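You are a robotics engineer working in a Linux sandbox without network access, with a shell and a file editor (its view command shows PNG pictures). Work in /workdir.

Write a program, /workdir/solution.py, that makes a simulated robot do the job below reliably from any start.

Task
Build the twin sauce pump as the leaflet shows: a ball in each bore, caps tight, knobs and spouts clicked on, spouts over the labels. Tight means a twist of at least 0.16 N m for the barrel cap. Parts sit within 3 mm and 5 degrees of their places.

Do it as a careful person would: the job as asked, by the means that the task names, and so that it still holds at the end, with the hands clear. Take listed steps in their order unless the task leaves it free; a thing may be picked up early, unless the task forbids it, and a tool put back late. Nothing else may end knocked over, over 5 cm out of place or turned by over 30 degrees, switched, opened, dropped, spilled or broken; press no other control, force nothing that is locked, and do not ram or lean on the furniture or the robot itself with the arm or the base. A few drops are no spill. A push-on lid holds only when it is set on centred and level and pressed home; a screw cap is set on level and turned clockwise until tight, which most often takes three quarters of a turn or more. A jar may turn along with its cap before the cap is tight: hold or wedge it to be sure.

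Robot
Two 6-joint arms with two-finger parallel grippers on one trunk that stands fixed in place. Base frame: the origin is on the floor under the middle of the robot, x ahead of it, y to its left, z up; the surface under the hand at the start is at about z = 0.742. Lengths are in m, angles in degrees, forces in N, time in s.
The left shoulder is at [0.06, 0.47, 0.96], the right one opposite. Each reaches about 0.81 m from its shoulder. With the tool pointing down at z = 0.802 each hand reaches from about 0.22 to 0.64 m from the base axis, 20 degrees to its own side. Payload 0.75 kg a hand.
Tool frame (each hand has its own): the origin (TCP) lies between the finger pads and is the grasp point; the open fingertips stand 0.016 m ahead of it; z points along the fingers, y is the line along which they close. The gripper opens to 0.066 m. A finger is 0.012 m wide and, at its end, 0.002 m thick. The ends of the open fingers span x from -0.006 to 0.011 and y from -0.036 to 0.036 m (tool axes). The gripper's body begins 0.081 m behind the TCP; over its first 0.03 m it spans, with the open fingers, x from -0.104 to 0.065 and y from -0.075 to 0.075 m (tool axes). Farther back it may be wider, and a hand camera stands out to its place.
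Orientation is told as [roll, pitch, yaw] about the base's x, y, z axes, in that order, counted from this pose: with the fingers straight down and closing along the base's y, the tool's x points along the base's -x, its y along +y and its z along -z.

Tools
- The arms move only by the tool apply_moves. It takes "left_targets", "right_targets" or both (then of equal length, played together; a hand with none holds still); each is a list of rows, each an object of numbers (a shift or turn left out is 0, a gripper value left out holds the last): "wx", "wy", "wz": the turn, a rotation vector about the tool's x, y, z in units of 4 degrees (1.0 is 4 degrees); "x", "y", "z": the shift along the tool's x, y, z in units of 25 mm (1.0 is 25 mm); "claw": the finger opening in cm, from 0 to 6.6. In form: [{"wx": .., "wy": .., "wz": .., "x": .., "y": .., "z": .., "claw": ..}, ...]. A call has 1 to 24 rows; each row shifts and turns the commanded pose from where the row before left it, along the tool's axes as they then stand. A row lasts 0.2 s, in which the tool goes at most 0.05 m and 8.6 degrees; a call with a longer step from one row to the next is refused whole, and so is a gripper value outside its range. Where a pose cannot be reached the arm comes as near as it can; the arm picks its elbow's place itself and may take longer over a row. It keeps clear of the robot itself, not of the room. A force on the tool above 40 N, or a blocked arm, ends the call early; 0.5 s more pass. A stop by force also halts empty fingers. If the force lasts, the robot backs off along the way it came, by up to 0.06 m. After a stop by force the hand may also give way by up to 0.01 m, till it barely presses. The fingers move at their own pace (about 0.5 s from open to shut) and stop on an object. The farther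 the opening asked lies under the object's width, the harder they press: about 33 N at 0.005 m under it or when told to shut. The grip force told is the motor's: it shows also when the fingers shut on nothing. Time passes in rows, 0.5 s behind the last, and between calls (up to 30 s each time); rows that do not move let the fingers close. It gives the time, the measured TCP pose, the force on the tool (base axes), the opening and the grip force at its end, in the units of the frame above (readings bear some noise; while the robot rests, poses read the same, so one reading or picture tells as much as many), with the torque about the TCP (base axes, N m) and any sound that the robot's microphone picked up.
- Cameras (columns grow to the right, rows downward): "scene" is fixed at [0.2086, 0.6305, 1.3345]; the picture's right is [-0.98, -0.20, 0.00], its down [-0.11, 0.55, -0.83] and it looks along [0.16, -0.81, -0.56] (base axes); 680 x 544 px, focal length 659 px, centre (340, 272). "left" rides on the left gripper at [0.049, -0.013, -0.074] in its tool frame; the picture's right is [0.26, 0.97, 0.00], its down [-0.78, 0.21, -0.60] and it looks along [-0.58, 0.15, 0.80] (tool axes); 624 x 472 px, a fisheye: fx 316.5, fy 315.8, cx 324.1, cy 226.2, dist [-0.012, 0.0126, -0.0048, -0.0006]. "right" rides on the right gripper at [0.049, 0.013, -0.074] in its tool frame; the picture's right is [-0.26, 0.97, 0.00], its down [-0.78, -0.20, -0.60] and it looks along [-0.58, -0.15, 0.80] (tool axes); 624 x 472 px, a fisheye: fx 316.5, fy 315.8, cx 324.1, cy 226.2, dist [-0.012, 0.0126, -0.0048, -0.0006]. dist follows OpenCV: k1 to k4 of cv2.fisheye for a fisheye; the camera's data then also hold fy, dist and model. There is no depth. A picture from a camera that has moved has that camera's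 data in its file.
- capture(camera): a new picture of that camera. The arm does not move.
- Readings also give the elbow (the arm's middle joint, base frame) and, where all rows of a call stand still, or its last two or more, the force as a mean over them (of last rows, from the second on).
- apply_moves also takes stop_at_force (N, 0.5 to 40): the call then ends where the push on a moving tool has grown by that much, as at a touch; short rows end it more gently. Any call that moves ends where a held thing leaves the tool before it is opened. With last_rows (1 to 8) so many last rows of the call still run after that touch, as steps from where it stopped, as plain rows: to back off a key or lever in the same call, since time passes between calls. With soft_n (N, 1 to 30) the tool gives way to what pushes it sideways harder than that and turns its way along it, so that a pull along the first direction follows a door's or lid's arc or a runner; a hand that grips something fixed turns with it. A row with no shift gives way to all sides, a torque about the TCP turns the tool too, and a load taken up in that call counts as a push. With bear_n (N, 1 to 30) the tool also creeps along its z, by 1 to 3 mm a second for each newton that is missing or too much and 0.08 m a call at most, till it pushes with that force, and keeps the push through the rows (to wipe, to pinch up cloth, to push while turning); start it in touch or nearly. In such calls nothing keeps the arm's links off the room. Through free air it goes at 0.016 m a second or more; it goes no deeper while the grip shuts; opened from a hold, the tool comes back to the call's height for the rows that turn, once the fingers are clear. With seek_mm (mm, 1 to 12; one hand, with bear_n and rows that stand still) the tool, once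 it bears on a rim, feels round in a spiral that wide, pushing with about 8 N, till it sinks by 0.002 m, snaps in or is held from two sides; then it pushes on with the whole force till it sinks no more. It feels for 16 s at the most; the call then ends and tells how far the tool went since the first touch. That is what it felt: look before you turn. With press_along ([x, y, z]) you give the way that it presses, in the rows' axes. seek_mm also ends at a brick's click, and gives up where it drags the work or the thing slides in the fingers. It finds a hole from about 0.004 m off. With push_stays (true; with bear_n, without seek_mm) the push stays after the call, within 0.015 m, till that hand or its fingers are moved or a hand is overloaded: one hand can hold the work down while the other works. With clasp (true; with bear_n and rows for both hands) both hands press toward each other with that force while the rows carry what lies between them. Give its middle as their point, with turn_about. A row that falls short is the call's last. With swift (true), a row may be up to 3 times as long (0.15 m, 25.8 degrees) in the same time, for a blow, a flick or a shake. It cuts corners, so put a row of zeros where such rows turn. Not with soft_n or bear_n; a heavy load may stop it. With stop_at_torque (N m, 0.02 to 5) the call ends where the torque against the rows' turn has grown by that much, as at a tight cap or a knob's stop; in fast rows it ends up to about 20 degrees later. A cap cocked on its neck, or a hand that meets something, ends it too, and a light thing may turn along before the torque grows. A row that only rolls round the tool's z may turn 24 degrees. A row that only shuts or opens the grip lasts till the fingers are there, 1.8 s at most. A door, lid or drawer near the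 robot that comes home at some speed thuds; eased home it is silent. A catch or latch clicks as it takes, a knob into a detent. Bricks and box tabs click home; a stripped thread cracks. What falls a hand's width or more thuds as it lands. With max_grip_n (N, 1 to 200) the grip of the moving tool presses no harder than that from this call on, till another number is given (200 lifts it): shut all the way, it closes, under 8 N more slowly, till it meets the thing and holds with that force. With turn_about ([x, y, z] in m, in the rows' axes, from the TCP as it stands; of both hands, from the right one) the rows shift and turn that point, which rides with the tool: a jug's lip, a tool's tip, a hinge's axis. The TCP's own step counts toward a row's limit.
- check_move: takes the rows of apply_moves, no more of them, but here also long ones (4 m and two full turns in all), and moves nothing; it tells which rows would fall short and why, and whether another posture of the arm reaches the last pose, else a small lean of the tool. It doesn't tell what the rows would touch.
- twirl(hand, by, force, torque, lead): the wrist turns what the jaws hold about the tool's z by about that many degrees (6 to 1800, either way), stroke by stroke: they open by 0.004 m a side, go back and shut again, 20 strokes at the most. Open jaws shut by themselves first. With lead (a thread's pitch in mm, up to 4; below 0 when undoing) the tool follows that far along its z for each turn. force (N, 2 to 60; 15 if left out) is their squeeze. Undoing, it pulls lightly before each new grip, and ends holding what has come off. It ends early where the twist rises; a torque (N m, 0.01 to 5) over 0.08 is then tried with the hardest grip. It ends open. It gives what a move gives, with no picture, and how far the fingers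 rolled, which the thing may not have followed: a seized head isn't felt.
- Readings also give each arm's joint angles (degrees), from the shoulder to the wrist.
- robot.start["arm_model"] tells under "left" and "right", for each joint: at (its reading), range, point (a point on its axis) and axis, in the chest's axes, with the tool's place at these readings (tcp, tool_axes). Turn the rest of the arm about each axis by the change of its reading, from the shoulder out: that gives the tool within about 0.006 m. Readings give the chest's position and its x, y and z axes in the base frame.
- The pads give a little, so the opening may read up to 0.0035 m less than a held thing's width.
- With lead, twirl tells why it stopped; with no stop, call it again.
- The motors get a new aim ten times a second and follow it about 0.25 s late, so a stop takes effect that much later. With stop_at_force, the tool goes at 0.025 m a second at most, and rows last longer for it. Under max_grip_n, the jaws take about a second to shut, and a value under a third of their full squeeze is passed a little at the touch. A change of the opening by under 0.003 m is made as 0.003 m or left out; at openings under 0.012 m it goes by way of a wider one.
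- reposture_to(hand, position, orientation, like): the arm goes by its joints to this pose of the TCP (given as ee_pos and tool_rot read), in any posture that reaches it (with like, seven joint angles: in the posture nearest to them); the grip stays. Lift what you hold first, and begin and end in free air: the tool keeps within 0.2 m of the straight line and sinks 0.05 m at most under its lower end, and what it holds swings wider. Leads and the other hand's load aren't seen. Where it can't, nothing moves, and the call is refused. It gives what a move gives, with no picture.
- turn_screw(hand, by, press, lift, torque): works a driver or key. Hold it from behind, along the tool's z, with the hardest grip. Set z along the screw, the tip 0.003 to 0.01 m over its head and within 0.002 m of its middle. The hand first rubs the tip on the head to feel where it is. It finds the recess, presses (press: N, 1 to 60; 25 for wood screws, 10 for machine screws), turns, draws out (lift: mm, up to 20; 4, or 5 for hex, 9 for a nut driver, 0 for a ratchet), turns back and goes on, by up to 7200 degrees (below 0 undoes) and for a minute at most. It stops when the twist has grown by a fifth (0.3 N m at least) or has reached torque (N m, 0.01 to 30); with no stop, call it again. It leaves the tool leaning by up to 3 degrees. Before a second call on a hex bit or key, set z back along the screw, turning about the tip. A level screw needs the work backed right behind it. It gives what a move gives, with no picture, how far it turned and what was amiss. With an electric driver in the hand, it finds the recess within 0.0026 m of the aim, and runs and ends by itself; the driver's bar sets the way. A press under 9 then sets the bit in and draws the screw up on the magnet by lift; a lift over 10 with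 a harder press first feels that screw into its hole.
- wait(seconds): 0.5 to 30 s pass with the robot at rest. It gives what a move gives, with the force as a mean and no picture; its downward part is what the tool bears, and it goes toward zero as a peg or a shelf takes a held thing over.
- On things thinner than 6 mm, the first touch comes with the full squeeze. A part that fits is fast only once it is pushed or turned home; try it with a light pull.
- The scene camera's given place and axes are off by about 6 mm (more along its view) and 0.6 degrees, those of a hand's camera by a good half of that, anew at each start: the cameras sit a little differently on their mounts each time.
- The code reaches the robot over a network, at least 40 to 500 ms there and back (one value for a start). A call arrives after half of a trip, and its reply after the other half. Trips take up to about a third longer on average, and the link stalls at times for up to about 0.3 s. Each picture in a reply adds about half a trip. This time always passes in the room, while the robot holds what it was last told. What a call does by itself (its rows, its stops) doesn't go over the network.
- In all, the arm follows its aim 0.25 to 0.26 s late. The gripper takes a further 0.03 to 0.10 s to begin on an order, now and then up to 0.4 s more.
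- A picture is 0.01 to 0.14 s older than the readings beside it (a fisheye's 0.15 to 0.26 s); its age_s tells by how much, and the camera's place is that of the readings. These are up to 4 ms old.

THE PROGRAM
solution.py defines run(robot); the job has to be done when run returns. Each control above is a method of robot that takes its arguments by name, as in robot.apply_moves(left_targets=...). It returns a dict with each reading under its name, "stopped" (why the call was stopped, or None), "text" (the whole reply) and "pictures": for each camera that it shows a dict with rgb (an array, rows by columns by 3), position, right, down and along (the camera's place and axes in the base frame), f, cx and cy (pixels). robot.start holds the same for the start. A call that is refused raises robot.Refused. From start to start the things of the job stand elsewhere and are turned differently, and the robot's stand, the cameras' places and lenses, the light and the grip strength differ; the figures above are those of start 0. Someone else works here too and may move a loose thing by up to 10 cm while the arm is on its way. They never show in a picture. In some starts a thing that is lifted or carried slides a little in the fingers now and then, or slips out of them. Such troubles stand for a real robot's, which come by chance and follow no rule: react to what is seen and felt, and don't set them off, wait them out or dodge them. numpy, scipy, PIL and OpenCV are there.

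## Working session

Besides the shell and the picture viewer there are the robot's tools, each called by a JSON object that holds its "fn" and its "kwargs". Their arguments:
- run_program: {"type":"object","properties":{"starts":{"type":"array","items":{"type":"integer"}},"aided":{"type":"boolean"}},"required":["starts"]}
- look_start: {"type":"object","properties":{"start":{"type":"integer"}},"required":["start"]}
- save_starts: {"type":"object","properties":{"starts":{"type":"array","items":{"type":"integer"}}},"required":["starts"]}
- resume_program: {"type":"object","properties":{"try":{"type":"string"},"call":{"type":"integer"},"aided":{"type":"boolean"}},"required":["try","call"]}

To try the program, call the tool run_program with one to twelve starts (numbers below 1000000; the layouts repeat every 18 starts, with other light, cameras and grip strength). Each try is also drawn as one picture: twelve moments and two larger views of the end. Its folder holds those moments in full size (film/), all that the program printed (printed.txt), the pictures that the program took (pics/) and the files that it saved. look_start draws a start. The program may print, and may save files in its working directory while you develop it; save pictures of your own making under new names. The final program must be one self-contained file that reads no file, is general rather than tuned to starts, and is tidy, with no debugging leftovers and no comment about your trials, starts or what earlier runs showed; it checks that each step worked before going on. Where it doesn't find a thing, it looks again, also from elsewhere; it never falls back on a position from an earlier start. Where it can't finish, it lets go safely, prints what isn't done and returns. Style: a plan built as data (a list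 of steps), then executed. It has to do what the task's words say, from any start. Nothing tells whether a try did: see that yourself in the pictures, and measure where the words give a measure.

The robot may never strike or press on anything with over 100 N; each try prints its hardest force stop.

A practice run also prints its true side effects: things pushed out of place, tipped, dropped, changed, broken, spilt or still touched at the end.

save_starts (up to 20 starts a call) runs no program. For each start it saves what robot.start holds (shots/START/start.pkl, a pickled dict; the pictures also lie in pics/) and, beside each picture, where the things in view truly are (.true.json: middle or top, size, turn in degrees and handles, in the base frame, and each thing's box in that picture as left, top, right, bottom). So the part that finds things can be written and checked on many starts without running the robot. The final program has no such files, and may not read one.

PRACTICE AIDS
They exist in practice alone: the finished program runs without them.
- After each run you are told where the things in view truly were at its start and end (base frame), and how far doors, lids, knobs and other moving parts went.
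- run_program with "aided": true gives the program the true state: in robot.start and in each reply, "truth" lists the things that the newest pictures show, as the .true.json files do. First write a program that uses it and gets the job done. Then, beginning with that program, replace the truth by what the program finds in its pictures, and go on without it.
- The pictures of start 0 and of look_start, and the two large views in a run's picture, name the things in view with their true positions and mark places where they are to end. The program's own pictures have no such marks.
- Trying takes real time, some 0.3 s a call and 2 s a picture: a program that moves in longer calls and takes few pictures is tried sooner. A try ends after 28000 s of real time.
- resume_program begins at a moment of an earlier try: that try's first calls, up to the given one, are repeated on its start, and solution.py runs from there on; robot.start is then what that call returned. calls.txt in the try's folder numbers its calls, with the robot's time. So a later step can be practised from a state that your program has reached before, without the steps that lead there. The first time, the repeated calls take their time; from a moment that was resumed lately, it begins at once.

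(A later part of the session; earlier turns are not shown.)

```bash
cd /workdir; ls; wc -l src/*.py; cat src/a_geometry.py src/b_shapes.py src/c_models.py
```

```text
build.py
dev
pics
runs
shots
solution.py
src
start0
tmp
   86 src/a_geometry.py
  100 src/b_shapes.py
   89 src/c_models.py
  218 src/d_vision.py
   91 src/d_z_search.py
  232 src/e_arm.py
   73 src/f_room.py
   92 src/g_grips.py
  120 src/h_station.py
 1101 total
"""Builds the twin sauce pump with two soft arms and their hand cameras.

All work is planned in the station frame: its origin lies on the mat under the middle of the pump's
plate, x points from the labels to the barrels and y to the ketchup side. Each arm is calibrated
against the pump by its own camera. Lengths are in m, angles in radians unless they are named.
"""
from dataclasses import dataclass
from functools import cached_property

import cv2
import numpy as np
from scipy.optimize import least_squares
from scipy.spatial.transform import Rotation

MM = 0.001
DEG = np.pi / 180
X, Y, Z = np.eye(3)


class Trouble(Exception):
    """A step did not go as planned."""


# ---------------------------------------------------------------------------------------------
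# Poses (4 x 4 matrices)
# ---------------------------------------------------------------------------------------------

def unit(v):
    return v / (np.linalg.norm(v, axis=-1, keepdims=True) + 1e-12)


def turn(vector):
    """The rotation matrix of a rotation vector."""
    return cv2.Rodrigues(np.asarray(vector, float))[0]


def pose(place=(0, 0, 0), axes=np.eye(3)):
    frame = np.eye(4)
    frame[:3, :3], frame[:3, 3] = axes, place
    return frame


def spun(vector):
    return pose(axes=turn(vector))


def inverse(frame):
    return pose(-frame[:3, :3].T @ frame[:3, 3], frame[:3, :3].T)


def placed(frame, points):
    return np.asarray(points, float) @ frame[:3, :3].T + frame[:3, 3]


def nudge(step):
    """The pose of a shift and a rotation vector."""
    return pose(step[:3], turn(step[3:]))


def between(start, end):
    """The step for which start @ nudge(step) is end."""
    change = inverse(start) @ end
    return np.r_[change[:3, 3], Rotation.from_matrix(change[:3, :3]).as_rotvec()]


def raised(frame, height):
    return pose(height * Z) @ frame


def angle(a, b):
    return np.arccos(np.clip(unit(a) @ unit(b), -1, 1))


def wrapped(angles):
    return (angles + np.pi) % (2 * np.pi) - np.pi


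def aligning(a, b):
    """The smallest rotation that takes direction a to direction b."""
    return turn(unit(np.cross(a, b)) * angle(a, b))


def pointing(place, heading, lean=0.0, roll=0.0):
    """A tool pose: fingers down, leaning toward the heading, rolled about their own length."""
    return pose(place, turn(heading * Z) @ turn((np.pi - lean) * Y) @ turn(roll * Z))


# ---------------------------------------------------------------------------------------------
# Shapes
# ---------------------------------------------------------------------------------------------

def along(a, b, spacing):
    count = max(2, int(np.linalg.norm(b - a) / spacing))
    shares = (np.arange(count) + 0.5) / count
    return a + shares[:, None] * (b - a), np.tile(unit(b - a), (count, 1))


def around(centre, axis, radius, spacing):
    u = unit(np.cross(axis, X if abs(axis[0]) < 0.9 else Y))
    v = np.cross(axis, u)
    angles = np.linspace(0, 2 * np.pi, max(12, int(2 * np.pi * radius / spacing)), endpoint=False)
    cos, sin = np.cos(angles)[:, None], np.sin(angles)[:, None]
    return centre + radius * (cos * u + sin * v), cos * v - sin * u


class Shape:
    """The edges and solids of a thing in its own frame, given in mm.

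    rings: level circles (x, y, z, radius); lines: pairs of ends; tubes: solid cylinders (end, end,
    radius); cores: cylinders that hide what is behind them but show no edge.
    """

    def __init__(self, rings=(), lines=(), tubes=(), cores=(), spacing=2.0):
        self.spacing = spacing * MM
        self.edges = [around(np.array(ring[:3]) * MM, Z, ring[3] * MM, self.spacing) for ring in rings]
        self.edges += [along(np.array(a) * MM, np.array(b) * MM, self.spacing) for a, b in lines]
        self.tubes = [(np.array(a) * MM, np.array(b) * MM, r * MM) for a, b, r in tubes]
        self.solids = self.tubes + [(np.array(a) * MM, np.array(b) * MM, r * MM) for a, b, r in cores]
        self.skin = np.vstack([around(centre, unit(b - a), radius, 8 * MM)[0] for a, b, radius in self.solids
                               for centre in np.linspace(a, b, int(np.linalg.norm(b - a) / 0.015) + 2)])
        self.middle = (self.skin.min(0) + self.skin.max(0)) / 2
        self.span = np.linalg.norm(self.skin - self.middle, axis=1).max()

    def outline(self, eye):
        """Points on the edges seen from the eye, and the edges' directions there."""
        edges = list(self.edges)
        for a, b, radius in self.tubes:
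            axis = unit(b - a)
            offset = eye - a - axis * ((eye - a) @ axis)
            cos = radius / np.linalg.norm(offset)
            if cos < 0.95:
                for side in (-1, 1):
                    out = cos * unit(offset) + side * np.sqrt(1 - cos ** 2) * np.cross(axis, unit(offset))
                    edges.append(along(a + radius * out, b + radius * out, self.spacing))
        points, tangents = (np.vstack(column) for column in zip(*edges))
        seen = ~self.hides(points, eye, -0.5 * MM)
        return points[seen], tangents[seen]

    def patches(self, eye):
        """Points that are seen on the thing, and points that are seen just beside it."""
        sight = unit(self.middle - eye)
        u = unit(np.cross(sight, [0.6, 0.8, 0]))
        ticks = np.linspace(-1, 1, 19) * (self.span + 5 * MM)
        points = self.middle + (ticks[:, None, None] * u + ticks[:, None] * np.cross(sight, u)).reshape(-1, 3)
        behind = eye + 2 * (points - eye)
        on, fringe, near = (self.hides(behind, eye, margin * MM) for margin in (-0.5, 1, 5))
        return points[on], points[near & ~fringe]

    def posts(self, frame):
        """Upright cylinders (x, y, radius, top) that cover the thing."""
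        posts = []
        for a, b, radius in self.solids:
            a, b = placed(frame, [a, b])
            slant = np.hypot(*(b - a)[:2])
            rise = radius * slant / np.linalg.norm(b - a)
            centres = np.linspace(a, b, int(slant / radius) + 2) if slant > 2 * MM else [max(a, b, key=lambda c: c[2])]
            posts += [(*centre[:2], radius, centre[2] + rise) for centre in centres]
        return posts

    def hides(self, points, eye, margin):
        """Which of the points lie behind a solid that is grown by the margin."""
        hidden = np.zeros(len(points), bool)
        sight = eye - points
        for a, b, radius in self.solids:
            axis, length = unit(b - a), np.linalg.norm(b - a)
            height, climb = (points - a) @ axis, sight @ axis + 1e-12
            start, run = points - a - height[:, None] * axis, sight - climb[:, None] * axis
            square, mixed = (run ** 2).sum(1) + 1e-12, (start * run).sum(1)
            root = mixed ** 2 - square * ((start ** 2).sum(1) - (radius + margin) ** 2)
            half = np.sqrt(np.maximum(root, 0))
            low, high = (-margin - height) / climb, (length + margin - height) / climb
            enter = np.maximum(np.maximum((-mixed - half) / square, np.minimum(low, high)), 0)
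            leave = np.minimum(np.minimum((-mixed + half) / square, np.maximum(low, high)), 1)
            hidden |= (root > 0) & (leave > enter)
        return hidden


def post(bottom, top, radius, x=0, y=0):
    return (x, y, bottom), (x, y, top), radius


def rectangle(x0, x1, y0, y1, z):
    corners = [(x0, y0, z), (x1, y0, z), (x1, y1, z), (x0, y1, z)]
    return list(zip(corners, corners[1:] + corners[:1]))


TABLE_HEIGHT = 0.742
PLATE_TOP = 5.0
BARREL_X, OUTLET_X, SIDE_Y = 25.0, -21.1, 50.0
BARREL_TOP, OUTLET_TOP = 85.4, 49.2
LABEL = (-54.8, -40.0, 15.9, 84.1, 5.7)
LEAFLET_FOOT, LEAFLET_LEAN, LEAFLET_WIDTH, LEAFLET_TOP = 0.187, 30 * DEG, 0.42, 0.262


def pump_shape():
    rings, tubes, cores = [], [], []
    lines = rectangle(-54.6, 54.6, -89.4, 89.4, PLATE_TOP)
    for side in (-1, 1):
        y = side * SIDE_Y
        lines += rectangle(*LABEL[:2], side * LABEL[2], side * LABEL[3], LABEL[4])
        rings += [(BARREL_X, y, z, r) for z, r in ((PLATE_TOP, 17.8), (BARREL_TOP, 17.3), (BARREL_TOP - 1.7, 12.8))]
        rings += [(OUTLET_X, y, z, r) for z, r in ((PLATE_TOP, 15.4), (OUTLET_TOP - 0.5, 12), (OUTLET_TOP - 0.9, 8.3))]
        tubes += [post(PLATE_TOP, BARREL_TOP - 1.5, 17.8, BARREL_X, y), post(PLATE_TOP, 34, 15.4, OUTLET_X, y),
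                  post(37, OUTLET_TOP - 1, 12, OUTLET_X, y)]
        cores.append(post(33, 38, 12, OUTLET_X, y))
    return Shape(rings, lines, tubes, cores=cores, spacing=3.5)


PUMP = pump_shape()


@dataclass(frozen=True, eq=False)
class Kind:
    """A kind of part. Its frame has the origin under its middle and z up, as it is built in."""
    name: str
    look: str           # what tells it from the table: red, yellow, light, dark or shiny
    shape: Shape
    width: float        # between the jaws
    height: float
    grip: float         # where the pads hold it, above its foot
    squeeze: float      # N
    ups: tuple          # the directions in its frame that may point up where it lies

    @cached_property
    def rests(self):
        """The poses in which it may lie, with its middle over the origin."""
        poses = []
        for up in self.ups:
            axes = aligning(np.array(up, float), Z)
            skin = self.shape.skin @ axes.T
            rest = pose(-np.r_[(axes @ self.shape.middle)[:2], skin[:, 2].min()], axes)
            alike = self is not SPOUT and not any(up[:2])
            poses += [spun(heading * Z) @ rest for heading in ([0] if alike else np.arange(0, 360, 15) * DEG)]
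        return poses


def kind(name, look, shape, width, height, grip, squeeze, lying=()):
    return Kind(name, look, shape, width * MM, height * MM, grip * MM, squeeze, ((0, 0, 1), *lying))


CAP_SHAPE = Shape([(0, 0, 17, 21.8), (0, 0, 0, 22.9), (0, 0, 17, 5.5)], tubes=[post(0, 14, 22.9)], cores=[post(14, 17, 21.8)])
COLLAR_SHAPE = Shape([(0, 0, 11.5, 12.3), (0, 0, 0.3, 12.3), (0, 0, 12, 5.2)], tubes=[post(0, 11.8, 12.3)], spacing=1.5)
KNOB_SHAPE = Shape([(0, 0, 25, 12.95), (0, 0, 20.9, 16.85), (0, 0, 9.5, 16.85)], tubes=[post(9.5, 20.9, 16.85)],
                   cores=[post(20.9, 25, 12.95), post(0, 9.5, 9)])
SPOUT_SHAPE = Shape([(0, 0, 0, 16), (0, 0, 0, 12.7), (0, 0, 19.1, 16)],
                    tubes=[post(0, 19.1, 16), ((-3, 0, 33.5), (-33, 0, 37.3), 4.5), ((-36.9, 0, 35.1), (-41.3, 0, 27), 4.5)],
                    cores=[post(19.1, 23, 11), post(23, 33, 4.5), ((-33, 0, 37.3), (-36.9, 0, 35.1), 4.5)])
PLUNGER_SHAPE = Shape([(0, 0, 16, 12.5), (0, 0, 112, 4), (0, 0, 122, 2.2)],
                      tubes=[post(0, 16, 12.5), post(16, 112, 4), post(112, 121, 3)])

# Of a ball, only the side that mirrors the room stands out; the rest mirrors the mat.
BALL = kind("ball", "shiny", Shape([(0, 0, 10.3, 5.8)], cores=[post(6.8, 13.8, 5.8)]), 15, 15, 7.5, 15)
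SPOUT = kind("spout", "light", SPOUT_SHAPE, 32, 43, 11, 200, [(-0.1, 0.77, -0.63), (-0.1, -0.77, -0.63)])
PLUNGER = kind("plunger", "light", PLUNGER_SHAPE, 8, 122, 78, 200)
CAPS = {colour: kind(f"{colour} cap", colour, CAP_SHAPE, 46, 17, 8, 200) for colour in ("red", "yellow")}
SPRING = kind("spring", "shiny", Shape([(0, 0, 36, 9)], tubes=[post(0, 36, 9)]), 18, 36, 22, 12)
COLLARS = {colour: kind(f"{colour} collar", colour, COLLAR_SHAPE, 24.6, 12, 6.5, 20) for colour in ("red", "yellow")}
KNOB = kind("knob", "dark", KNOB_SHAPE, 33.7, 25, 14, 200)

# The finger on the tool's +y side with the jaws shut: edges that its camera sees sharply, and the
# corners of its tip, shank and root.
FINGER_EDGES = [((5.5, -0.05, 15.65), (-0.5, -0.05, 15.6)), ((-2.3, 0.16, 13.5), (-24.1, 6.24, -46.9)),
                ((0.05, 2.39, -7.2), (-15.8, 6.81, -51.1)), ((8.6, 2.44, 14.1), (15.8, 18.83, -22.3))]
FINGER_TIP = [(-1.6, 0, 15.6), (8.3, 0, 15.6), (-1.6, 1.8, 15.6), (8.3, 1.8, 15.6)]
FINGER_SHANK = [(-17.8, 4.5, -29.5), (19, 4.5, -29.5), (-17.8, 18, -29.5), (17.2, 22.1, -29.5)]
FINGER_ROOT = [(-27, 7, -55), (29, 7, -55), (-27, 27, -55), (29, 28, -55), (25, 27, -40), (25, 5.5, -40),
               (-25, 7, -81), (24, 7, -81), (-25, 28, -81), (24, 28, -81)]
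PAD = np.array([3.3, 0, 15.6]) * MM
HOLD = PAD - 3.5 * MM * Z
WIDEST = 66 * MM


def finger(points, opening, side):
    return (np.array(points) * MM + opening / 2 * Y) * [1, side, 1]
```

```bash
cd /workdir; cat src/d_vision.py src/d_z_search.py
```

```text
# ---------------------------------------------------------------------------------------------
# Pictures and the fitting of shapes to them
# ---------------------------------------------------------------------------------------------

class View:
    """A picture of a hand's fisheye camera, with the camera's pose in the station frame."""

    def __init__(self, picture, tool, mount, opening, joints=None):
        self.picture, self.joints = picture, joints
        self.rgb = np.ascontiguousarray(picture["rgb"])
        self.focal = np.array([picture["f"], picture["fy"]])
        self.centre = np.array([picture["cx"], picture["cy"]])
        self.lens = np.r_[np.asarray(picture["dist"])[::-1], 1]
        self.opening = opening
        self.locate(tool, mount)

    def locate(self, tool, mount):
        self.tool, self.camera = tool, tool @ mount
        self.eye = self.camera[:3, 3]
        clear = np.zeros(self.rgb.shape[:2], np.uint8)
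        cv2.circle(clear, tuple(int(c) for c in self.centre), int(0.98 * self.focal[0]), 1, -1)
        for side in (-1, 1):
            for corners in (FINGER_TIP + FINGER_SHANK, FINGER_SHANK + FINGER_ROOT):
                corners = finger(corners, self.opening, side)
                self.paint(clear, placed(tool, corners), 0)
        self.clear = cv2.erode(clear, np.ones((7, 7)), borderValue=0) > 0

    @cached_property
    def smooth(self):
        return blurred(self.rgb.astype(np.float32) / 255, 0.8)

    @cached_property
    def grain(self):
        """The edges as vectors at twice their angle, spread over about 1.5 mm."""
        across, down = (cv2.Sobel(np.sqrt(self.smooth + 0.02), -1, *order) / 8 for order in ((1, 0), (0, 1)))
        field = np.dstack([(across ** 2 - down ** 2).sum(2), (2 * across * down).sum(2)])
        field /= (across ** 2 + down ** 2).sum(2, keepdims=True) + 0.012 ** 2
        spread = np.clip(1.3 * MM * self.focal[0] / self.eye[2], 1, 3)
        return blurred(field, spread) * np.float32(np.hypot(1, spread / 2))

    @cached_property
    def looks(self):
        """For each look of a part, how much each pixel has it."""
        red, yellow = colours(self.rgb)
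        grey = self.smooth.mean(2)
        small = cv2.resize(self.rgb, None, fx=0.25, fy=0.25, interpolation=cv2.INTER_AREA).mean(2).astype(np.uint8)
        reach = int(np.clip(0.012 * self.focal[0] / self.eye[2], 8, 30))
        ground = cv2.resize(cv2.medianBlur(small, 2 * reach + 1), grey.shape[::-1]).astype(np.float32) / 255 + 0.02
        plain = ~(red | yellow)
        glare = self.smooth[..., :2].min(2) > 0.92
        pale = np.clip(0.35 + 4 * (self.smooth[..., 1] - self.smooth[..., 2]), 0, 1)
        detail = np.abs(grey - cv2.medianBlur(grey, 5)) + 0.5 * np.abs(grey - blurred(grey, 1.5))
        looks = {"red": red, "yellow": np.maximum(yellow, glare * pale),
                 "light": plain * np.clip((grey / ground - 1.1) / 0.4, 0, 1),
                 "dark": plain * np.clip((0.95 - grey / ground) / 0.25, 0, 1),
                 "shiny": np.clip((blurred(detail, 1.2) / np.sqrt(ground) - 0.008) / 0.03, 0, 1)}
        return {name: blurred(look.astype(np.float32), 0.8) for name, look in looks.items()}

    def paint(self, mask, corners, value):
        """Fills the picture of the convex body with these corners."""
        shares = np.linspace(0, 1, 9)[:, None, None, None]
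        pixels = self.project(shares * corners[:, None] + (1 - shares) * corners[None]).reshape(-1, 2)
        cv2.fillConvexPoly(mask, cv2.convexHull(np.round(pixels).astype(np.int32)), value)

    def project(self, points):
        local = (np.asarray(points) - self.eye) @ self.camera[:3, :3]
        radius = np.hypot(local[..., 0], local[..., 1]) + 1e-12
        off_axis = np.minimum(np.arctan2(radius, local[..., 2]), 1.5)
        bent = off_axis * np.polyval(self.lens, off_axis ** 2)
        return local[..., :2] * (bent / radius)[..., None] * self.focal + self.centre

    def rays(self, pixels):
        flat = (np.asarray(pixels, float) - self.centre) / self.focal
        bent = np.linalg.norm(flat, axis=-1, keepdims=True)
        off_axis = bent
        for _ in range(4):
            off_axis = bent / np.polyval(self.lens, off_axis ** 2)
        return np.concatenate([unit(flat) * np.sin(off_axis), np.cos(off_axis)], -1) @ self.camera[:3, :3].T

    def shows(self, pixels):
        """Which pixels lie in the picture and beside the fingers."""
        height, width = self.clear.shape
        index = np.clip(np.round(pixels).astype(int), 0, [width - 1, height - 1])
        return self.clear[index[..., 1], index[..., 0]]

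    def edges(self, pixels, normals, reach):
        """How far along each normal the nearest strong edge lies (pixels), and its strength."""
        steps = np.arange(-reach - 1, reach + 1.01, 0.5)
        line = pixels[:, None] + steps[:, None] * normals[:, None]
        sideways = (normals[:, ::-1] * [-1, 1])[:, None]
        profile = sum(sample(self.smooth, line + shift * sideways) for shift in (-1.5, 0, 1.5)) / 3
        slope = np.linalg.norm(profile[:, 2:] - profile[:, :-2], axis=2)
        slope /= np.sqrt(profile[:, 1:-1].mean(2) + 0.05)
        inner = slope[:, 1:-1]
        peaks = (inner >= slope[:, :-2]) & (inner > slope[:, 2:])
        merit = np.sqrt(inner) * peaks * np.exp(-(steps[2:-2] / reach) ** 2)
        best, rows = merit.argmax(1), np.arange(len(pixels))
        before, top, after = (slope[rows, best + k] for k in range(3))
        offset = steps[best + 2] + 0.25 * (before - after) / np.minimum(before - 2 * top + after, -1e-9)
        return np.clip(offset, -reach, reach), top * peaks[rows, best]


def blurred(image, spread):
    return cv2.GaussianBlur(image, (0, 0), spread)


def sample(image, pixels):
    pixels = pixels.astype(np.float32)
    return cv2.remap(image, pixels[..., 0], pixels[..., 1], cv2.INTER_LINEAR, borderMode=cv2.BORDER_REPLICATE)


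@dataclass
class Fit:
    pose: np.ndarray
    firmness: np.ndarray    # the inverse covariance of a step from the pose
    match: float            # the share of the visible outline that lies on an edge
    count: int              # how many points of the outline are visible


def visible_outline(shape, frame, view, others):
    points, tangents = shape.outline(placed(inverse(frame), view.eye))
    world = placed(frame, points)
    seen = view.shows(view.project(world))
    for other, place in others:
        back = inverse(place)
        seen &= ~other.hides(placed(back, world), placed(back, view.eye), 0.7 * MM)
    return points[seen], tangents[seen]


def edge_errors(view, frame, points, tangents, reach):
    """The edges' offsets in pixels, their weights, and the offsets' change with a step of the pose."""
    world = placed(frame, points)
    pixels = view.project(world)
    slopes = np.stack([view.project(world + 1e-5 * axis) - pixels for axis in frame[:3, :3].T], -1) / 1e-5
    normals = unit(np.einsum("nij,nj->ni", slopes, tangents))[:, ::-1] * [-1, 1]
    offsets, strength = view.edges(pixels, normals, reach)
    pull = np.einsum("ni,nij->nj", normals, slopes)
    return offsets, np.clip((strength - 0.015) / 0.07, 0, 1), np.hstack([pull, np.cross(points, pull)])


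def fit_outline(outline, guess, views, spread, reaches):
    """Moves the guess till the outline lies on edges. The spread says how far it is likely off."""
    steps = np.diag(spread) if np.ndim(spread) == 1 else spread
    frame, prior = guess, np.linalg.inv(steps @ steps.T)
    firmness, match, count = prior, 0.0, 0
    for reach in reaches:
        visible = [(view, *outline(frame, view)) for view in views]
        found = [edge_errors(view, frame, points, tangents, reach) for view, points, tangents in visible if len(points)]
        if not found:
            return Fit(frame, prior, 0.0, 0)
        offsets, trust, slopes = (np.concatenate(column) for column in zip(*found))
        drift, step, scale = between(guess, frame), np.zeros(6), max(reach / 5, 0.45)
        for widen in (3, 2, 1, 1, 1):
            weights = trust / (1 + ((offsets - slopes @ step) / (scale * widen)) ** 2) / (2 * scale) ** 2
            firmness = prior + slopes.T @ (weights[:, None] * slopes)
            step = np.linalg.solve(firmness, slopes.T @ (weights * offsets) - prior @ drift)
        frame = frame @ nudge(step)
        match, count = np.mean((np.abs(offsets - slopes @ step) < 0.8) & (trust > 0.1)), len(offsets)
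    return Fit(frame, firmness, match, count)


def fit_shape(shape, guess, views, spread, reaches=(6, 4, 3, 2), others=()):
    return fit_outline(lambda frame, view: visible_outline(shape, frame, view, others), guess, views, spread, reaches)


def spread_of(shift_mm, turn_degrees):
    return np.r_[np.broadcast_to(shift_mm, 3) * MM, np.broadcast_to(turn_degrees, 3) * DEG]


def fit_fingers(pictures, mount):
    """Finds the open fingers, which stay in place in pictures taken from different poses."""
    blend = np.mean([picture["rgb"] for picture in pictures], axis=0).astype(np.uint8)
    view = View({**pictures[0], "rgb": blend}, pose(), mount, WIDEST)
    edges = [along(*finger(edge, WIDEST, side), 2 * MM) for edge in FINGER_EDGES for side in (-1, 1)]
    points, tangents = (np.vstack(column) for column in zip(*edges))
    grey = blurred(np.sqrt(view.smooth.mean(2)), 1.5)
    slope = np.dstack([cv2.Sobel(grey, -1, 1, 0), cv2.Sobel(grey, -1, 0, 1)])
    normals = unit(view.project(points + MM * tangents) - view.project(points))[:, ::-1] * [-1, 1]
    steps = np.arange(-11, 11.1, 1) * MM
    shifts = np.stack(np.meshgrid(steps, steps, steps), -1).reshape(-1, 3)
    merits = np.sqrt(np.abs((sample(slope, view.project(points + shifts[:, None])) * normals).sum(2))).mean(1)
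    fits = [fit_outline(lambda frame, view: (points, tangents), pose(shift), [view], spread_of(5, 0.4), (6, 4, 3, 2, 2))
            for shift in shifts[np.argsort(-merits)[:12]]]
    return max(fits, key=lambda fit: fit.match)


def colours(rgb):
    """Masks of the red and of the yellow pixels."""
    hue, saturation, value = np.moveaxis(cv2.cvtColor(rgb, cv2.COLOR_RGB2HSV), -1, 0)
    red = ((hue < 9) | (hue > 168)) & (saturation > 85) & (value > 60)
    yellow = (hue > 15) & (hue < 36) & (saturation > 85) & (value > 80)
    return red, yellow


def find_labels(view, centre, span, headings):
    """Searches round the centre for the pump's two labels; gives a merit and the pump's pose."""
    masks = [cv2.morphologyEx(mask.astype(np.uint8), cv2.MORPH_CLOSE, np.ones((5, 5))).astype(np.float32)
             for mask in colours(view.rgb)]
    cell = 2 * MM
    x, y = np.meshgrid(np.arange(-7, 8) * cell, np.arange(-48, 49) * cell, indexing="ij")
    inside = (np.abs(x) < 7.4 * MM) & (np.abs(y) > LABEL[2] * MM) & (np.abs(y) < LABEL[3] * MM)
    patterns = [(np.where(inside, 1, -0.7) * (side * y > 0) / inside.sum() * 2).astype(np.float32) for side in (1, -1)]
    xs, ys = np.arange(-span, span, cell), np.arange(-span - 0.1, span + 0.1, cell)
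    grid = np.stack(np.meshgrid(xs, ys, [0], indexing="ij"), -1)[:, :, 0]
    best = (0, None)
    for heading in headings:
        for height in (-12 * MM, 0, 12 * MM):
            plane = pose(centre + height * Z, turn(heading * Z))
            pixels = view.project(placed(plane, grid))
            red, yellow = (np.maximum(cv2.matchTemplate(sample(mask, pixels) * view.shows(pixels), pattern, cv2.TM_CCORR), 0)
                           for mask, pattern in zip(masks, patterns))
            merit = np.sqrt(red * yellow)
            i, j = np.unravel_index(merit.argmax(), merit.shape)
            if merit[i, j] > best[0]:
                middle = np.array([(LABEL[0] + LABEL[1]) / 2, 0, LABEL[4]]) * MM
                best = (merit[i, j], plane @ pose(grid[i + 7, j + 48] - middle))
    return best


# ---------------------------------------------------------------------------------------------
# Searching the table
# ---------------------------------------------------------------------------------------------

CELL = 2 * MM
GRID = np.stack(np.meshgrid(np.arange(-0.24, 0.33, CELL), np.arange(-0.35, 0.35, CELL), [0], indexing="ij"), -1)[:, :, 0]


def worth(view, points):
    """How well a view shows these points: the closer and steeper, the better."""
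    distance = np.linalg.norm(view.eye - points, axis=-1)
    return view.shows(view.project(points)) * (view.eye[2] - points[..., 2]) ** 2 / distance ** 3


def best_views(views, place, span, count):
    """The views that show all of a thing best."""
    points = place + span * np.array([X, -X, Y, -Y, 0 * Z])
    merits = [worth(view, points).min() * ~PUMP.hides(points, view.eye, 0).any() for view in views]
    return [views[k] for k in np.argsort(merits)[::-1][:count] if merits[k] > 0] or views[-1:]


def plan_view(views, look, height):
    """A map of the table that tells how much the views agree on a look at this height."""
    points = GRID + height * Z
    weights = [worth(view, points) for view in views]
    total = sum(weight * sample(view.looks[look], view.project(points)) for view, weight in zip(views, weights))
    return (total / (sum(weights) + 1e-9)).astype(np.float32)


def likely_places(kind, views, free, count):
    """The places within the free cells where something of the kind's look and size stands out."""
    evidence = plan_view(views, kind.look, min(0.7 * kind.height, 17 * MM))
    evidence -= np.maximum(np.median(evidence, 0, keepdims=True), np.median(evidence, 1, keepdims=True))
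    evidence = np.maximum(evidence, 0) * free
    radius = int(kind.width / 2 / CELL) + 1
    distance = np.hypot(*np.mgrid[-radius - 4:radius + 5, -radius - 4:radius + 5])
    inner, outer = distance < radius, (distance > radius + 1) & (distance < radius + 4.5)
    merit = blurred(cv2.filter2D(evidence, -1, inner / inner.sum() - outer / outer.sum()), 1) * free
    peaks = (merit == cv2.dilate(merit, np.uint8(distance < radius + 3))) & (merit > 0.02)
    return GRID[peaks][np.argsort(-merit[peaks])[:count]]


def likeness(kind, frame, shifts, view):
    """How much the picture looks like the part at the pose, for each of the shifts; nan where it is hidden."""
    eye = placed(inverse(frame), view.eye)
    middle = placed(frame, kind.shape.middle)
    offsets = (view.project(middle + shifts) - view.project(middle))[:, None]
    on, beside = (view.project(placed(frame, points)) + offsets for points in kind.shape.patches(eye))
    seen = view.shows(on)
    inside = (sample(view.looks[kind.look], on) * seen).sum(1) / (seen.sum(1) + 1e-9)
    open_beside = view.shows(beside)
    outside = (sample(view.looks[kind.look], beside) * open_beside).sum(1) / (open_beside.sum(1) + 1e-9)
    if kind.look == "shiny":
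        merit = inside - outside
    else:
        points, tangents = kind.shape.outline(eye)
        pixels = view.project(placed(frame, points))
        u, v = unit(view.project(placed(frame, points + 1e-4 * tangents)) - pixels).T
        edges = (sample(view.grain, pixels + offsets) * np.c_[v ** 2 - u ** 2, -2 * u * v]).sum(2).mean(1)
        merit = np.sqrt(np.maximum(edges, 0) * np.maximum(inside - 0.6 * outside, 0))
    return np.where(seen.mean(1) > 0.7, merit, np.nan)


def locate(kind, guesses, views, reach, spacing):
    """The pose that looks most like the part, within a level reach of one of the guesses, and its likeness."""
    ticks = np.arange(-round(reach / spacing), round(reach / spacing) + 1) * spacing
    shifts = np.stack(np.meshgrid(ticks, ticks, [0]), -1).reshape(-1, 3)
    best = (0.0, guesses[0])
    for guess in guesses:
        merits = np.array([likeness(kind, guess, shifts, view) for view in views])
        merit = np.nansum(merits, 0) / np.maximum(np.isfinite(merits).sum(0), 0.7 * len(views))
        if merit.max() > best[0]:
            best = (merit.max(), pose(shifts[merit.argmax()]) @ guess)
    return best


def find_leaflet(views):
    """The least and the greatest y of the leaflet, by the step in brightness along its foot."""
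    ys = np.arange(-0.33, 0.33, CELL)
    rows = [np.stack([np.full_like(ys, x), ys, np.full_like(ys, z)], 1)
            for x, z in ((LEAFLET_FOOT + 7 * MM, 6 * MM), (LEAFLET_FOOT + 10 * MM, 11 * MM))]
    points = np.stack(rows)
    weights = [worth(view, points) for view in views]
    total = sum(weight * sample(view.smooth, view.project(points)).mean(2) for view, weight in zip(views, weights))
    grey = (total / (sum(weights) + 1e-9)).mean(0)
    rise = np.convolve(grey, [1] * 6 + [-1] * 6, "same")
    span = round(LEAFLET_WIDTH / CELL)
    first = 6 + np.argmax((rise[:-span] - rise[span:])[6:-6])
    return ys[first] - CELL / 2, ys[first + span] - CELL / 2
```

```bash
cd /workdir; cat src/e_arm.py
```

```text
# ---------------------------------------------------------------------------------------------
# The arms
# ---------------------------------------------------------------------------------------------

# Joints: waist, shoulder, elbow, forearm roll, wrist pitch, wrist roll.
DEAD_BAND = np.array([0.12, 0.72, 0.3, 0.06, 0.08, 0.08]) * DEG     # how far a moving joint trails
JOG = np.array([0, 0, 0, 0, 0, 1.6]) * DEG                           # makes the motors take up a small step
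STIFFNESS = np.array([43, 265, 227, 10.4, 37, 10.4])                 # N m per radian
LOWEST_JOINTS = np.array([-150, -60, 22, -110, 15, -165]) * DEG
HIGHEST_JOINTS = np.array([150, 76, 155, 110, 120, 165]) * DEG
LONGEST_REACH = 0.59                                                 # from the shoulder to the wrist
# How far the joint zeros, the arm's stand, the camera's mount and the fingers are likely off.
ERROR_SPREAD = np.r_[np.array([15, 0.3, 0.4, 4, 3, 5]) * DEG, spread_of((500, 500, 10), (0.5, 0.5, 0.01)),
                     spread_of(4, 0.4), np.array([1, 1, 0.5]) * MM]
NO_ERRORS = np.r_[np.zeros(8), -TABLE_HEIGHT, np.zeros(12)]


class Arm:
    """One arm. 'Read' poses are those of the motors; all others are true poses in the station frame."""

    def __init__(self, robot, name):
        self.robot, self.name, self.side = robot, name, 1 if name == "left" else -1
        start = robot.start
        model = start["arm_model"][name]
        shoulder, elbow, wrist = (np.array(model["point"][k]) for k in (1, 3, 5))
        self.shoulder = shoulder + start["chest position"]
        self.lengths = [np.linalg.norm(a - b) for a, b in ((shoulder, elbow), (elbow, wrist), (wrist, model["tcp"]))]
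        self.errors = NO_ERRORS.copy()
        self.sightings, self.fingers = [], None
        self.note(start)
        self.aim = self.read            # the pose that the motors were last told
        self.wish = self.joints         # the joint angles that were meant by it
        self.bias, self.lead = np.zeros(6), np.zeros(6)     # what is added to them against sag and friction
        self.load = None                # the pose of the held part in the tool frame
        self.first_picture = picture = start["pictures"][name]
        axes = Rotation.from_matrix(np.stack([picture[k] for k in ("right", "down", "along")], 1)).as_matrix()
        self.nominal_mount = inverse(self.read) @ pose(picture["position"], axes)

    # Kinematics

    def links(self, joints):
        """The frames of the six joints and of the tool, by the motors."""
        frames, frame = [], pose(self.shoulder)
        for value, axis, length in zip(joints, (Z, Y, Y, Z, Y, Z), (0, *self.lengths[:2], 0, 0, self.lengths[2])):
            frame = frame @ spun(value * axis)
            frames.append(frame)
            frame = frame @ pose(length * Z)
        return frames + [frame]

    def solve(self, frame):
        """The joint angles of a read pose."""
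        upper, fore, hand = self.lengths
        wrist = frame[:3, 3] - hand * frame[:3, 2] - self.shoulder
        waist = np.arctan2(wrist[1], wrist[0])
        elbow = np.arccos(np.clip((wrist @ wrist - upper ** 2 - fore ** 2) / (2 * upper * fore), -1, 1))
        shoulder = angle(Z, wrist) - np.arctan2(fore * np.sin(elbow), upper + fore * np.cos(elbow))
        rest = (turn(waist * Z) @ turn((shoulder + elbow) * Y)).T @ frame[:3, :3]
        return np.array([waist, shoulder, elbow, np.arctan2(rest[1, 2], rest[0, 2]),
                         np.arccos(np.clip(rest[2, 2], -1, 1)), np.arctan2(rest[2, 1], -rest[2, 0])])

    def tool_at(self, joints, errors=None):
        errors = self.errors if errors is None else errors
        return nudge(errors[6:12]) @ self.links(joints + errors[:6])[-1] @ pose(errors[18:])

    def mount(self, errors=None):
        return nudge((self.errors if errors is None else errors)[12:18]) @ self.nominal_mount

    def joints_for(self, tool):
        return wrapped(self.solve(inverse(nudge(self.errors[6:12])) @ tool @ pose(-self.errors[18:])) - self.errors[:6])

    def slack(self, tool):
        """How far the joints stay from their limits at this pose; below 0 it is out of reach."""
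        joints = self.joints_for(tool)
        return min((joints - LOWEST_JOINTS).min(), (HIGHEST_JOINTS - joints).min())

    def jacobian(self, point):
        """How a point of the hand shifts and turns with each joint."""
        frames = nudge(self.errors[6:12]) @ self.links(self.joints + self.errors[:6])
        axes = np.array([frame[:3, k] for frame, k in zip(frames, (2, 1, 1, 2, 1, 2))])
        arms = point - frames[:6, :3, 3]
        return np.vstack([np.cross(axes, arms).T, axes.T])

    @property
    def tool(self):
        return self.tool_at(self.joints)

    @property
    def base(self):
        return placed(nudge(self.errors[6:12]), self.shoulder)

    def heading(self, place):
        """The direction from the shoulder to a place."""
        return np.arctan2(place[1] - self.base[1], place[0] - self.base[0])

    def calibrate(self):
        """Fits the arm's errors to its sightings of the pump and of its own fingers."""
        def whiten(fit, floor):
            return np.linalg.cholesky(np.linalg.inv(np.linalg.inv(fit.firmness) + np.diag(floor ** 2))).T

        weights = [whiten(fit, spread_of(0.25, 0.05)) for _, _, fit in self.sightings]
        finger_weight = whiten(self.fingers, spread_of(0.15, 0.1))

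        def misfit(errors):
            rows = [(errors - NO_ERRORS) / ERROR_SPREAD, finger_weight @ between(self.fingers.pose, nudge(-errors[12:18]))]
            for (joints, camera, fit), weight in zip(self.sightings, weights):
                seen = camera @ inverse(self.tool_at(joints, errors) @ self.mount(errors))
                rows.append(weight @ between(fit.pose, seen))
            return np.concatenate(rows)

        result = least_squares(misfit, self.errors, x_scale=ERROR_SPREAD / 10, loss="soft_l1")
        self.errors = result.x
        return np.linalg.norm(result.fun[len(NO_ERRORS) + 6:].reshape(-1, 6), axis=1)

    # Talking to the robot

    def note(self, reply):
        axes = Rotation.from_euler("xyz", reply[self.name + "_tool_rot"], degrees=True).as_matrix()
        self.read = pose(reply[self.name + "_ee_pos"], axes @ np.diag([-1, 1, -1]))
        self.joints = self.solve(self.read)
        self.opening = reply[self.name + "_grip_width"]
        self.reply = reply

    def send(self, path, opening=None, rest=2, **options):
        """Commands a path of joint angles. Tells whether it ran to its end."""
        rows, frame = [], self.aim
        for joints in path:
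            goal = self.links(joints)[-1]
            step = between(frame, goal)
            count = int(max(np.linalg.norm(step[:3]) / 0.045, np.linalg.norm(step[3:]) / (8.2 * DEG))) + 1
            for left in range(count, 0, -1):
                step = between(frame, goal) / left
                rows.append(dict(zip(("x", "y", "z", "wx", "wy", "wz"), np.r_[step[:3] / 0.025, step[3:] / (4 * DEG)].tolist())))
                frame = frame @ nudge(step)
        rows += [{"x": 0.0} for _ in range(rest)]
        if opening is not None:
            rows[0]["claw"] = float(np.clip(opening, 0, WIDEST) * 100)
        for first in range(0, len(rows), 24):
            reply = self.robot.apply_moves(**{self.name + "_targets": rows[first:first + 24]}, **options)
            self.note(reply)
            if reply["stopped"] or "out of reach" in reply["text"]:
                self.aim, self.wish, self.bias, self.lead = self.read, self.joints, np.zeros(6), np.zeros(6)
                return False
        self.aim = frame
        return True

    def look(self):
        picture = self.robot.capture(camera=self.name)["pictures"][self.name]
        return View(picture, self.tool, self.mount(), self.opening, self.joints)

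    # Moving

    def follow(self, path, **options):
        """Goes through these joint angles, leading each joint by its dead band."""
        commands = []
        for joints in path:
            self.lead = np.clip(self.lead + 6 * (joints - self.wish), -DEAD_BAND, DEAD_BAND)
            self.wish = joints
            commands.append(joints + self.bias + self.lead)
        if not self.send(commands, **options):
            raise Trouble(f"the {self.name} arm was stopped")

    def travel(self, path, **options):
        """A move through free air: what the joints fall short by is made up for in the next one."""
        self.follow(path, **options)
        self.bias = self.bias + 0.7 * (self.wish - self.joints)

    def swing(self, start, end):
        """Joint angles, one set a row, that lead from one set to another with the wrist on a straight line."""
        wrists = [self.links(joints)[4][:3, 3] for joints in (start, end)]
        count = int(max(np.linalg.norm(wrists[1] - wrists[0]) / 0.03, np.abs(end - start).max() / (6 * DEG))) + 1
        path = []
        for share in np.linspace(0, 1, count + 1)[1:]:
            wrist = wrists[0] + share * (wrists[1] - wrists[0])
            path.append(np.r_[self.solve(pose(wrist + self.lengths[2] * Z))[:3], (start + share * (end - start))[3:]])
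        return path

    def lifted(self, joints, level):
        """The joint angles with the wrist raised to a level, and drawn in as far as that needs."""
        tool = self.tool_at(joints)
        wrist = tool[:3, 3] - self.lengths[2] * tool[:3, 2] - self.base
        height = max(wrist[2], level - self.base[2])
        scale = min(1, np.sqrt(max(LONGEST_REACH ** 2 - height ** 2, 0.01)) / np.hypot(*wrist[:2]))
        shifted = pose(np.r_[wrist[:2] * scale, height] - wrist) @ tool
        return np.clip(self.joints_for(shifted), LOWEST_JOINTS, HIGHEST_JOINTS)

    def facing(self, target, distance, heading, lean, roll=0.0):
        """The tool pose from which the camera sees a target just beyond the fingertips."""
        eye = self.mount()[:3, 3]
        sight = unit(np.array([0, 0, 0.1]) - eye)
        tool = pointing(target, heading, lean, roll)
        return tool @ pose(-eye - distance * sight)

    def line(self, goal, pace):
        """Joint angles, one set a row, that lead straight to a pose."""
        start = self.tool_at(self.wish)
        step = between(start, goal)
        count = int(max(np.linalg.norm(step[:3]) / pace, np.linalg.norm(step[3:]) / (5 * DEG))) + 1
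        return [self.joints_for(start @ nudge(step * k / count)) for k in range(1, count + 1)]

    def glide(self, goal, pace=8 * MM):
        self.follow(self.line(goal, pace), rest=1)

    def descend(self, goal, point):
        """Comes down to a pose in free air, and brings a point of the hand closely to its place there."""
        if self.tool[2, 3] - goal[2, 3] > 16 * MM:
            self.travel(self.line(raised(goal, 8 * MM), 10 * MM), rest=1)
        self.glide(goal)
        self.trim(point)

    def trim(self, point, tolerance=0.55 * MM):
        """Takes out what a point of the hand is off sideways, by the wrist, which has little friction."""
        weights = np.r_[1, 1, 0, [0.02] * 3]
        for _ in range(5):
            goal, here = self.tool_at(self.wish), placed(self.tool, point)
            miss = np.r_[placed(goal, point) - here, Rotation.from_matrix(goal[:3, :3] @ self.tool[:3, :3].T).as_rotvec()]
            if np.hypot(*miss[:2]) < tolerance:
                return
            self.bias[3:] += 0.8 * np.linalg.lstsq(self.jacobian(here)[:, 3:] * weights[:, None], miss * weights, rcond=None)[0]
            self.lead[1:3] *= 0.5
            self.follow([self.wish + JOG, self.wish], rest=2)

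    def jaws(self, opening, force=200):
        self.send([], opening=opening, rest=4, max_grip_n=force)

    def press(self, point, force, rows=4, rest=2):
        """Pushes on what the hand touches at a point with this force (N, in the station's axes)."""
        torques = self.jacobian(point)[:3].T @ force
        start = self.solve(self.aim)
        end = self.joints + self.bias + torques / STIFFNESS + DEAD_BAND * np.tanh(torques / STIFFNESS / DEAD_BAND * 2)
        return self.send([start + (end - start) * k / rows for k in range(1, rows + 1)], rest=rest)
```

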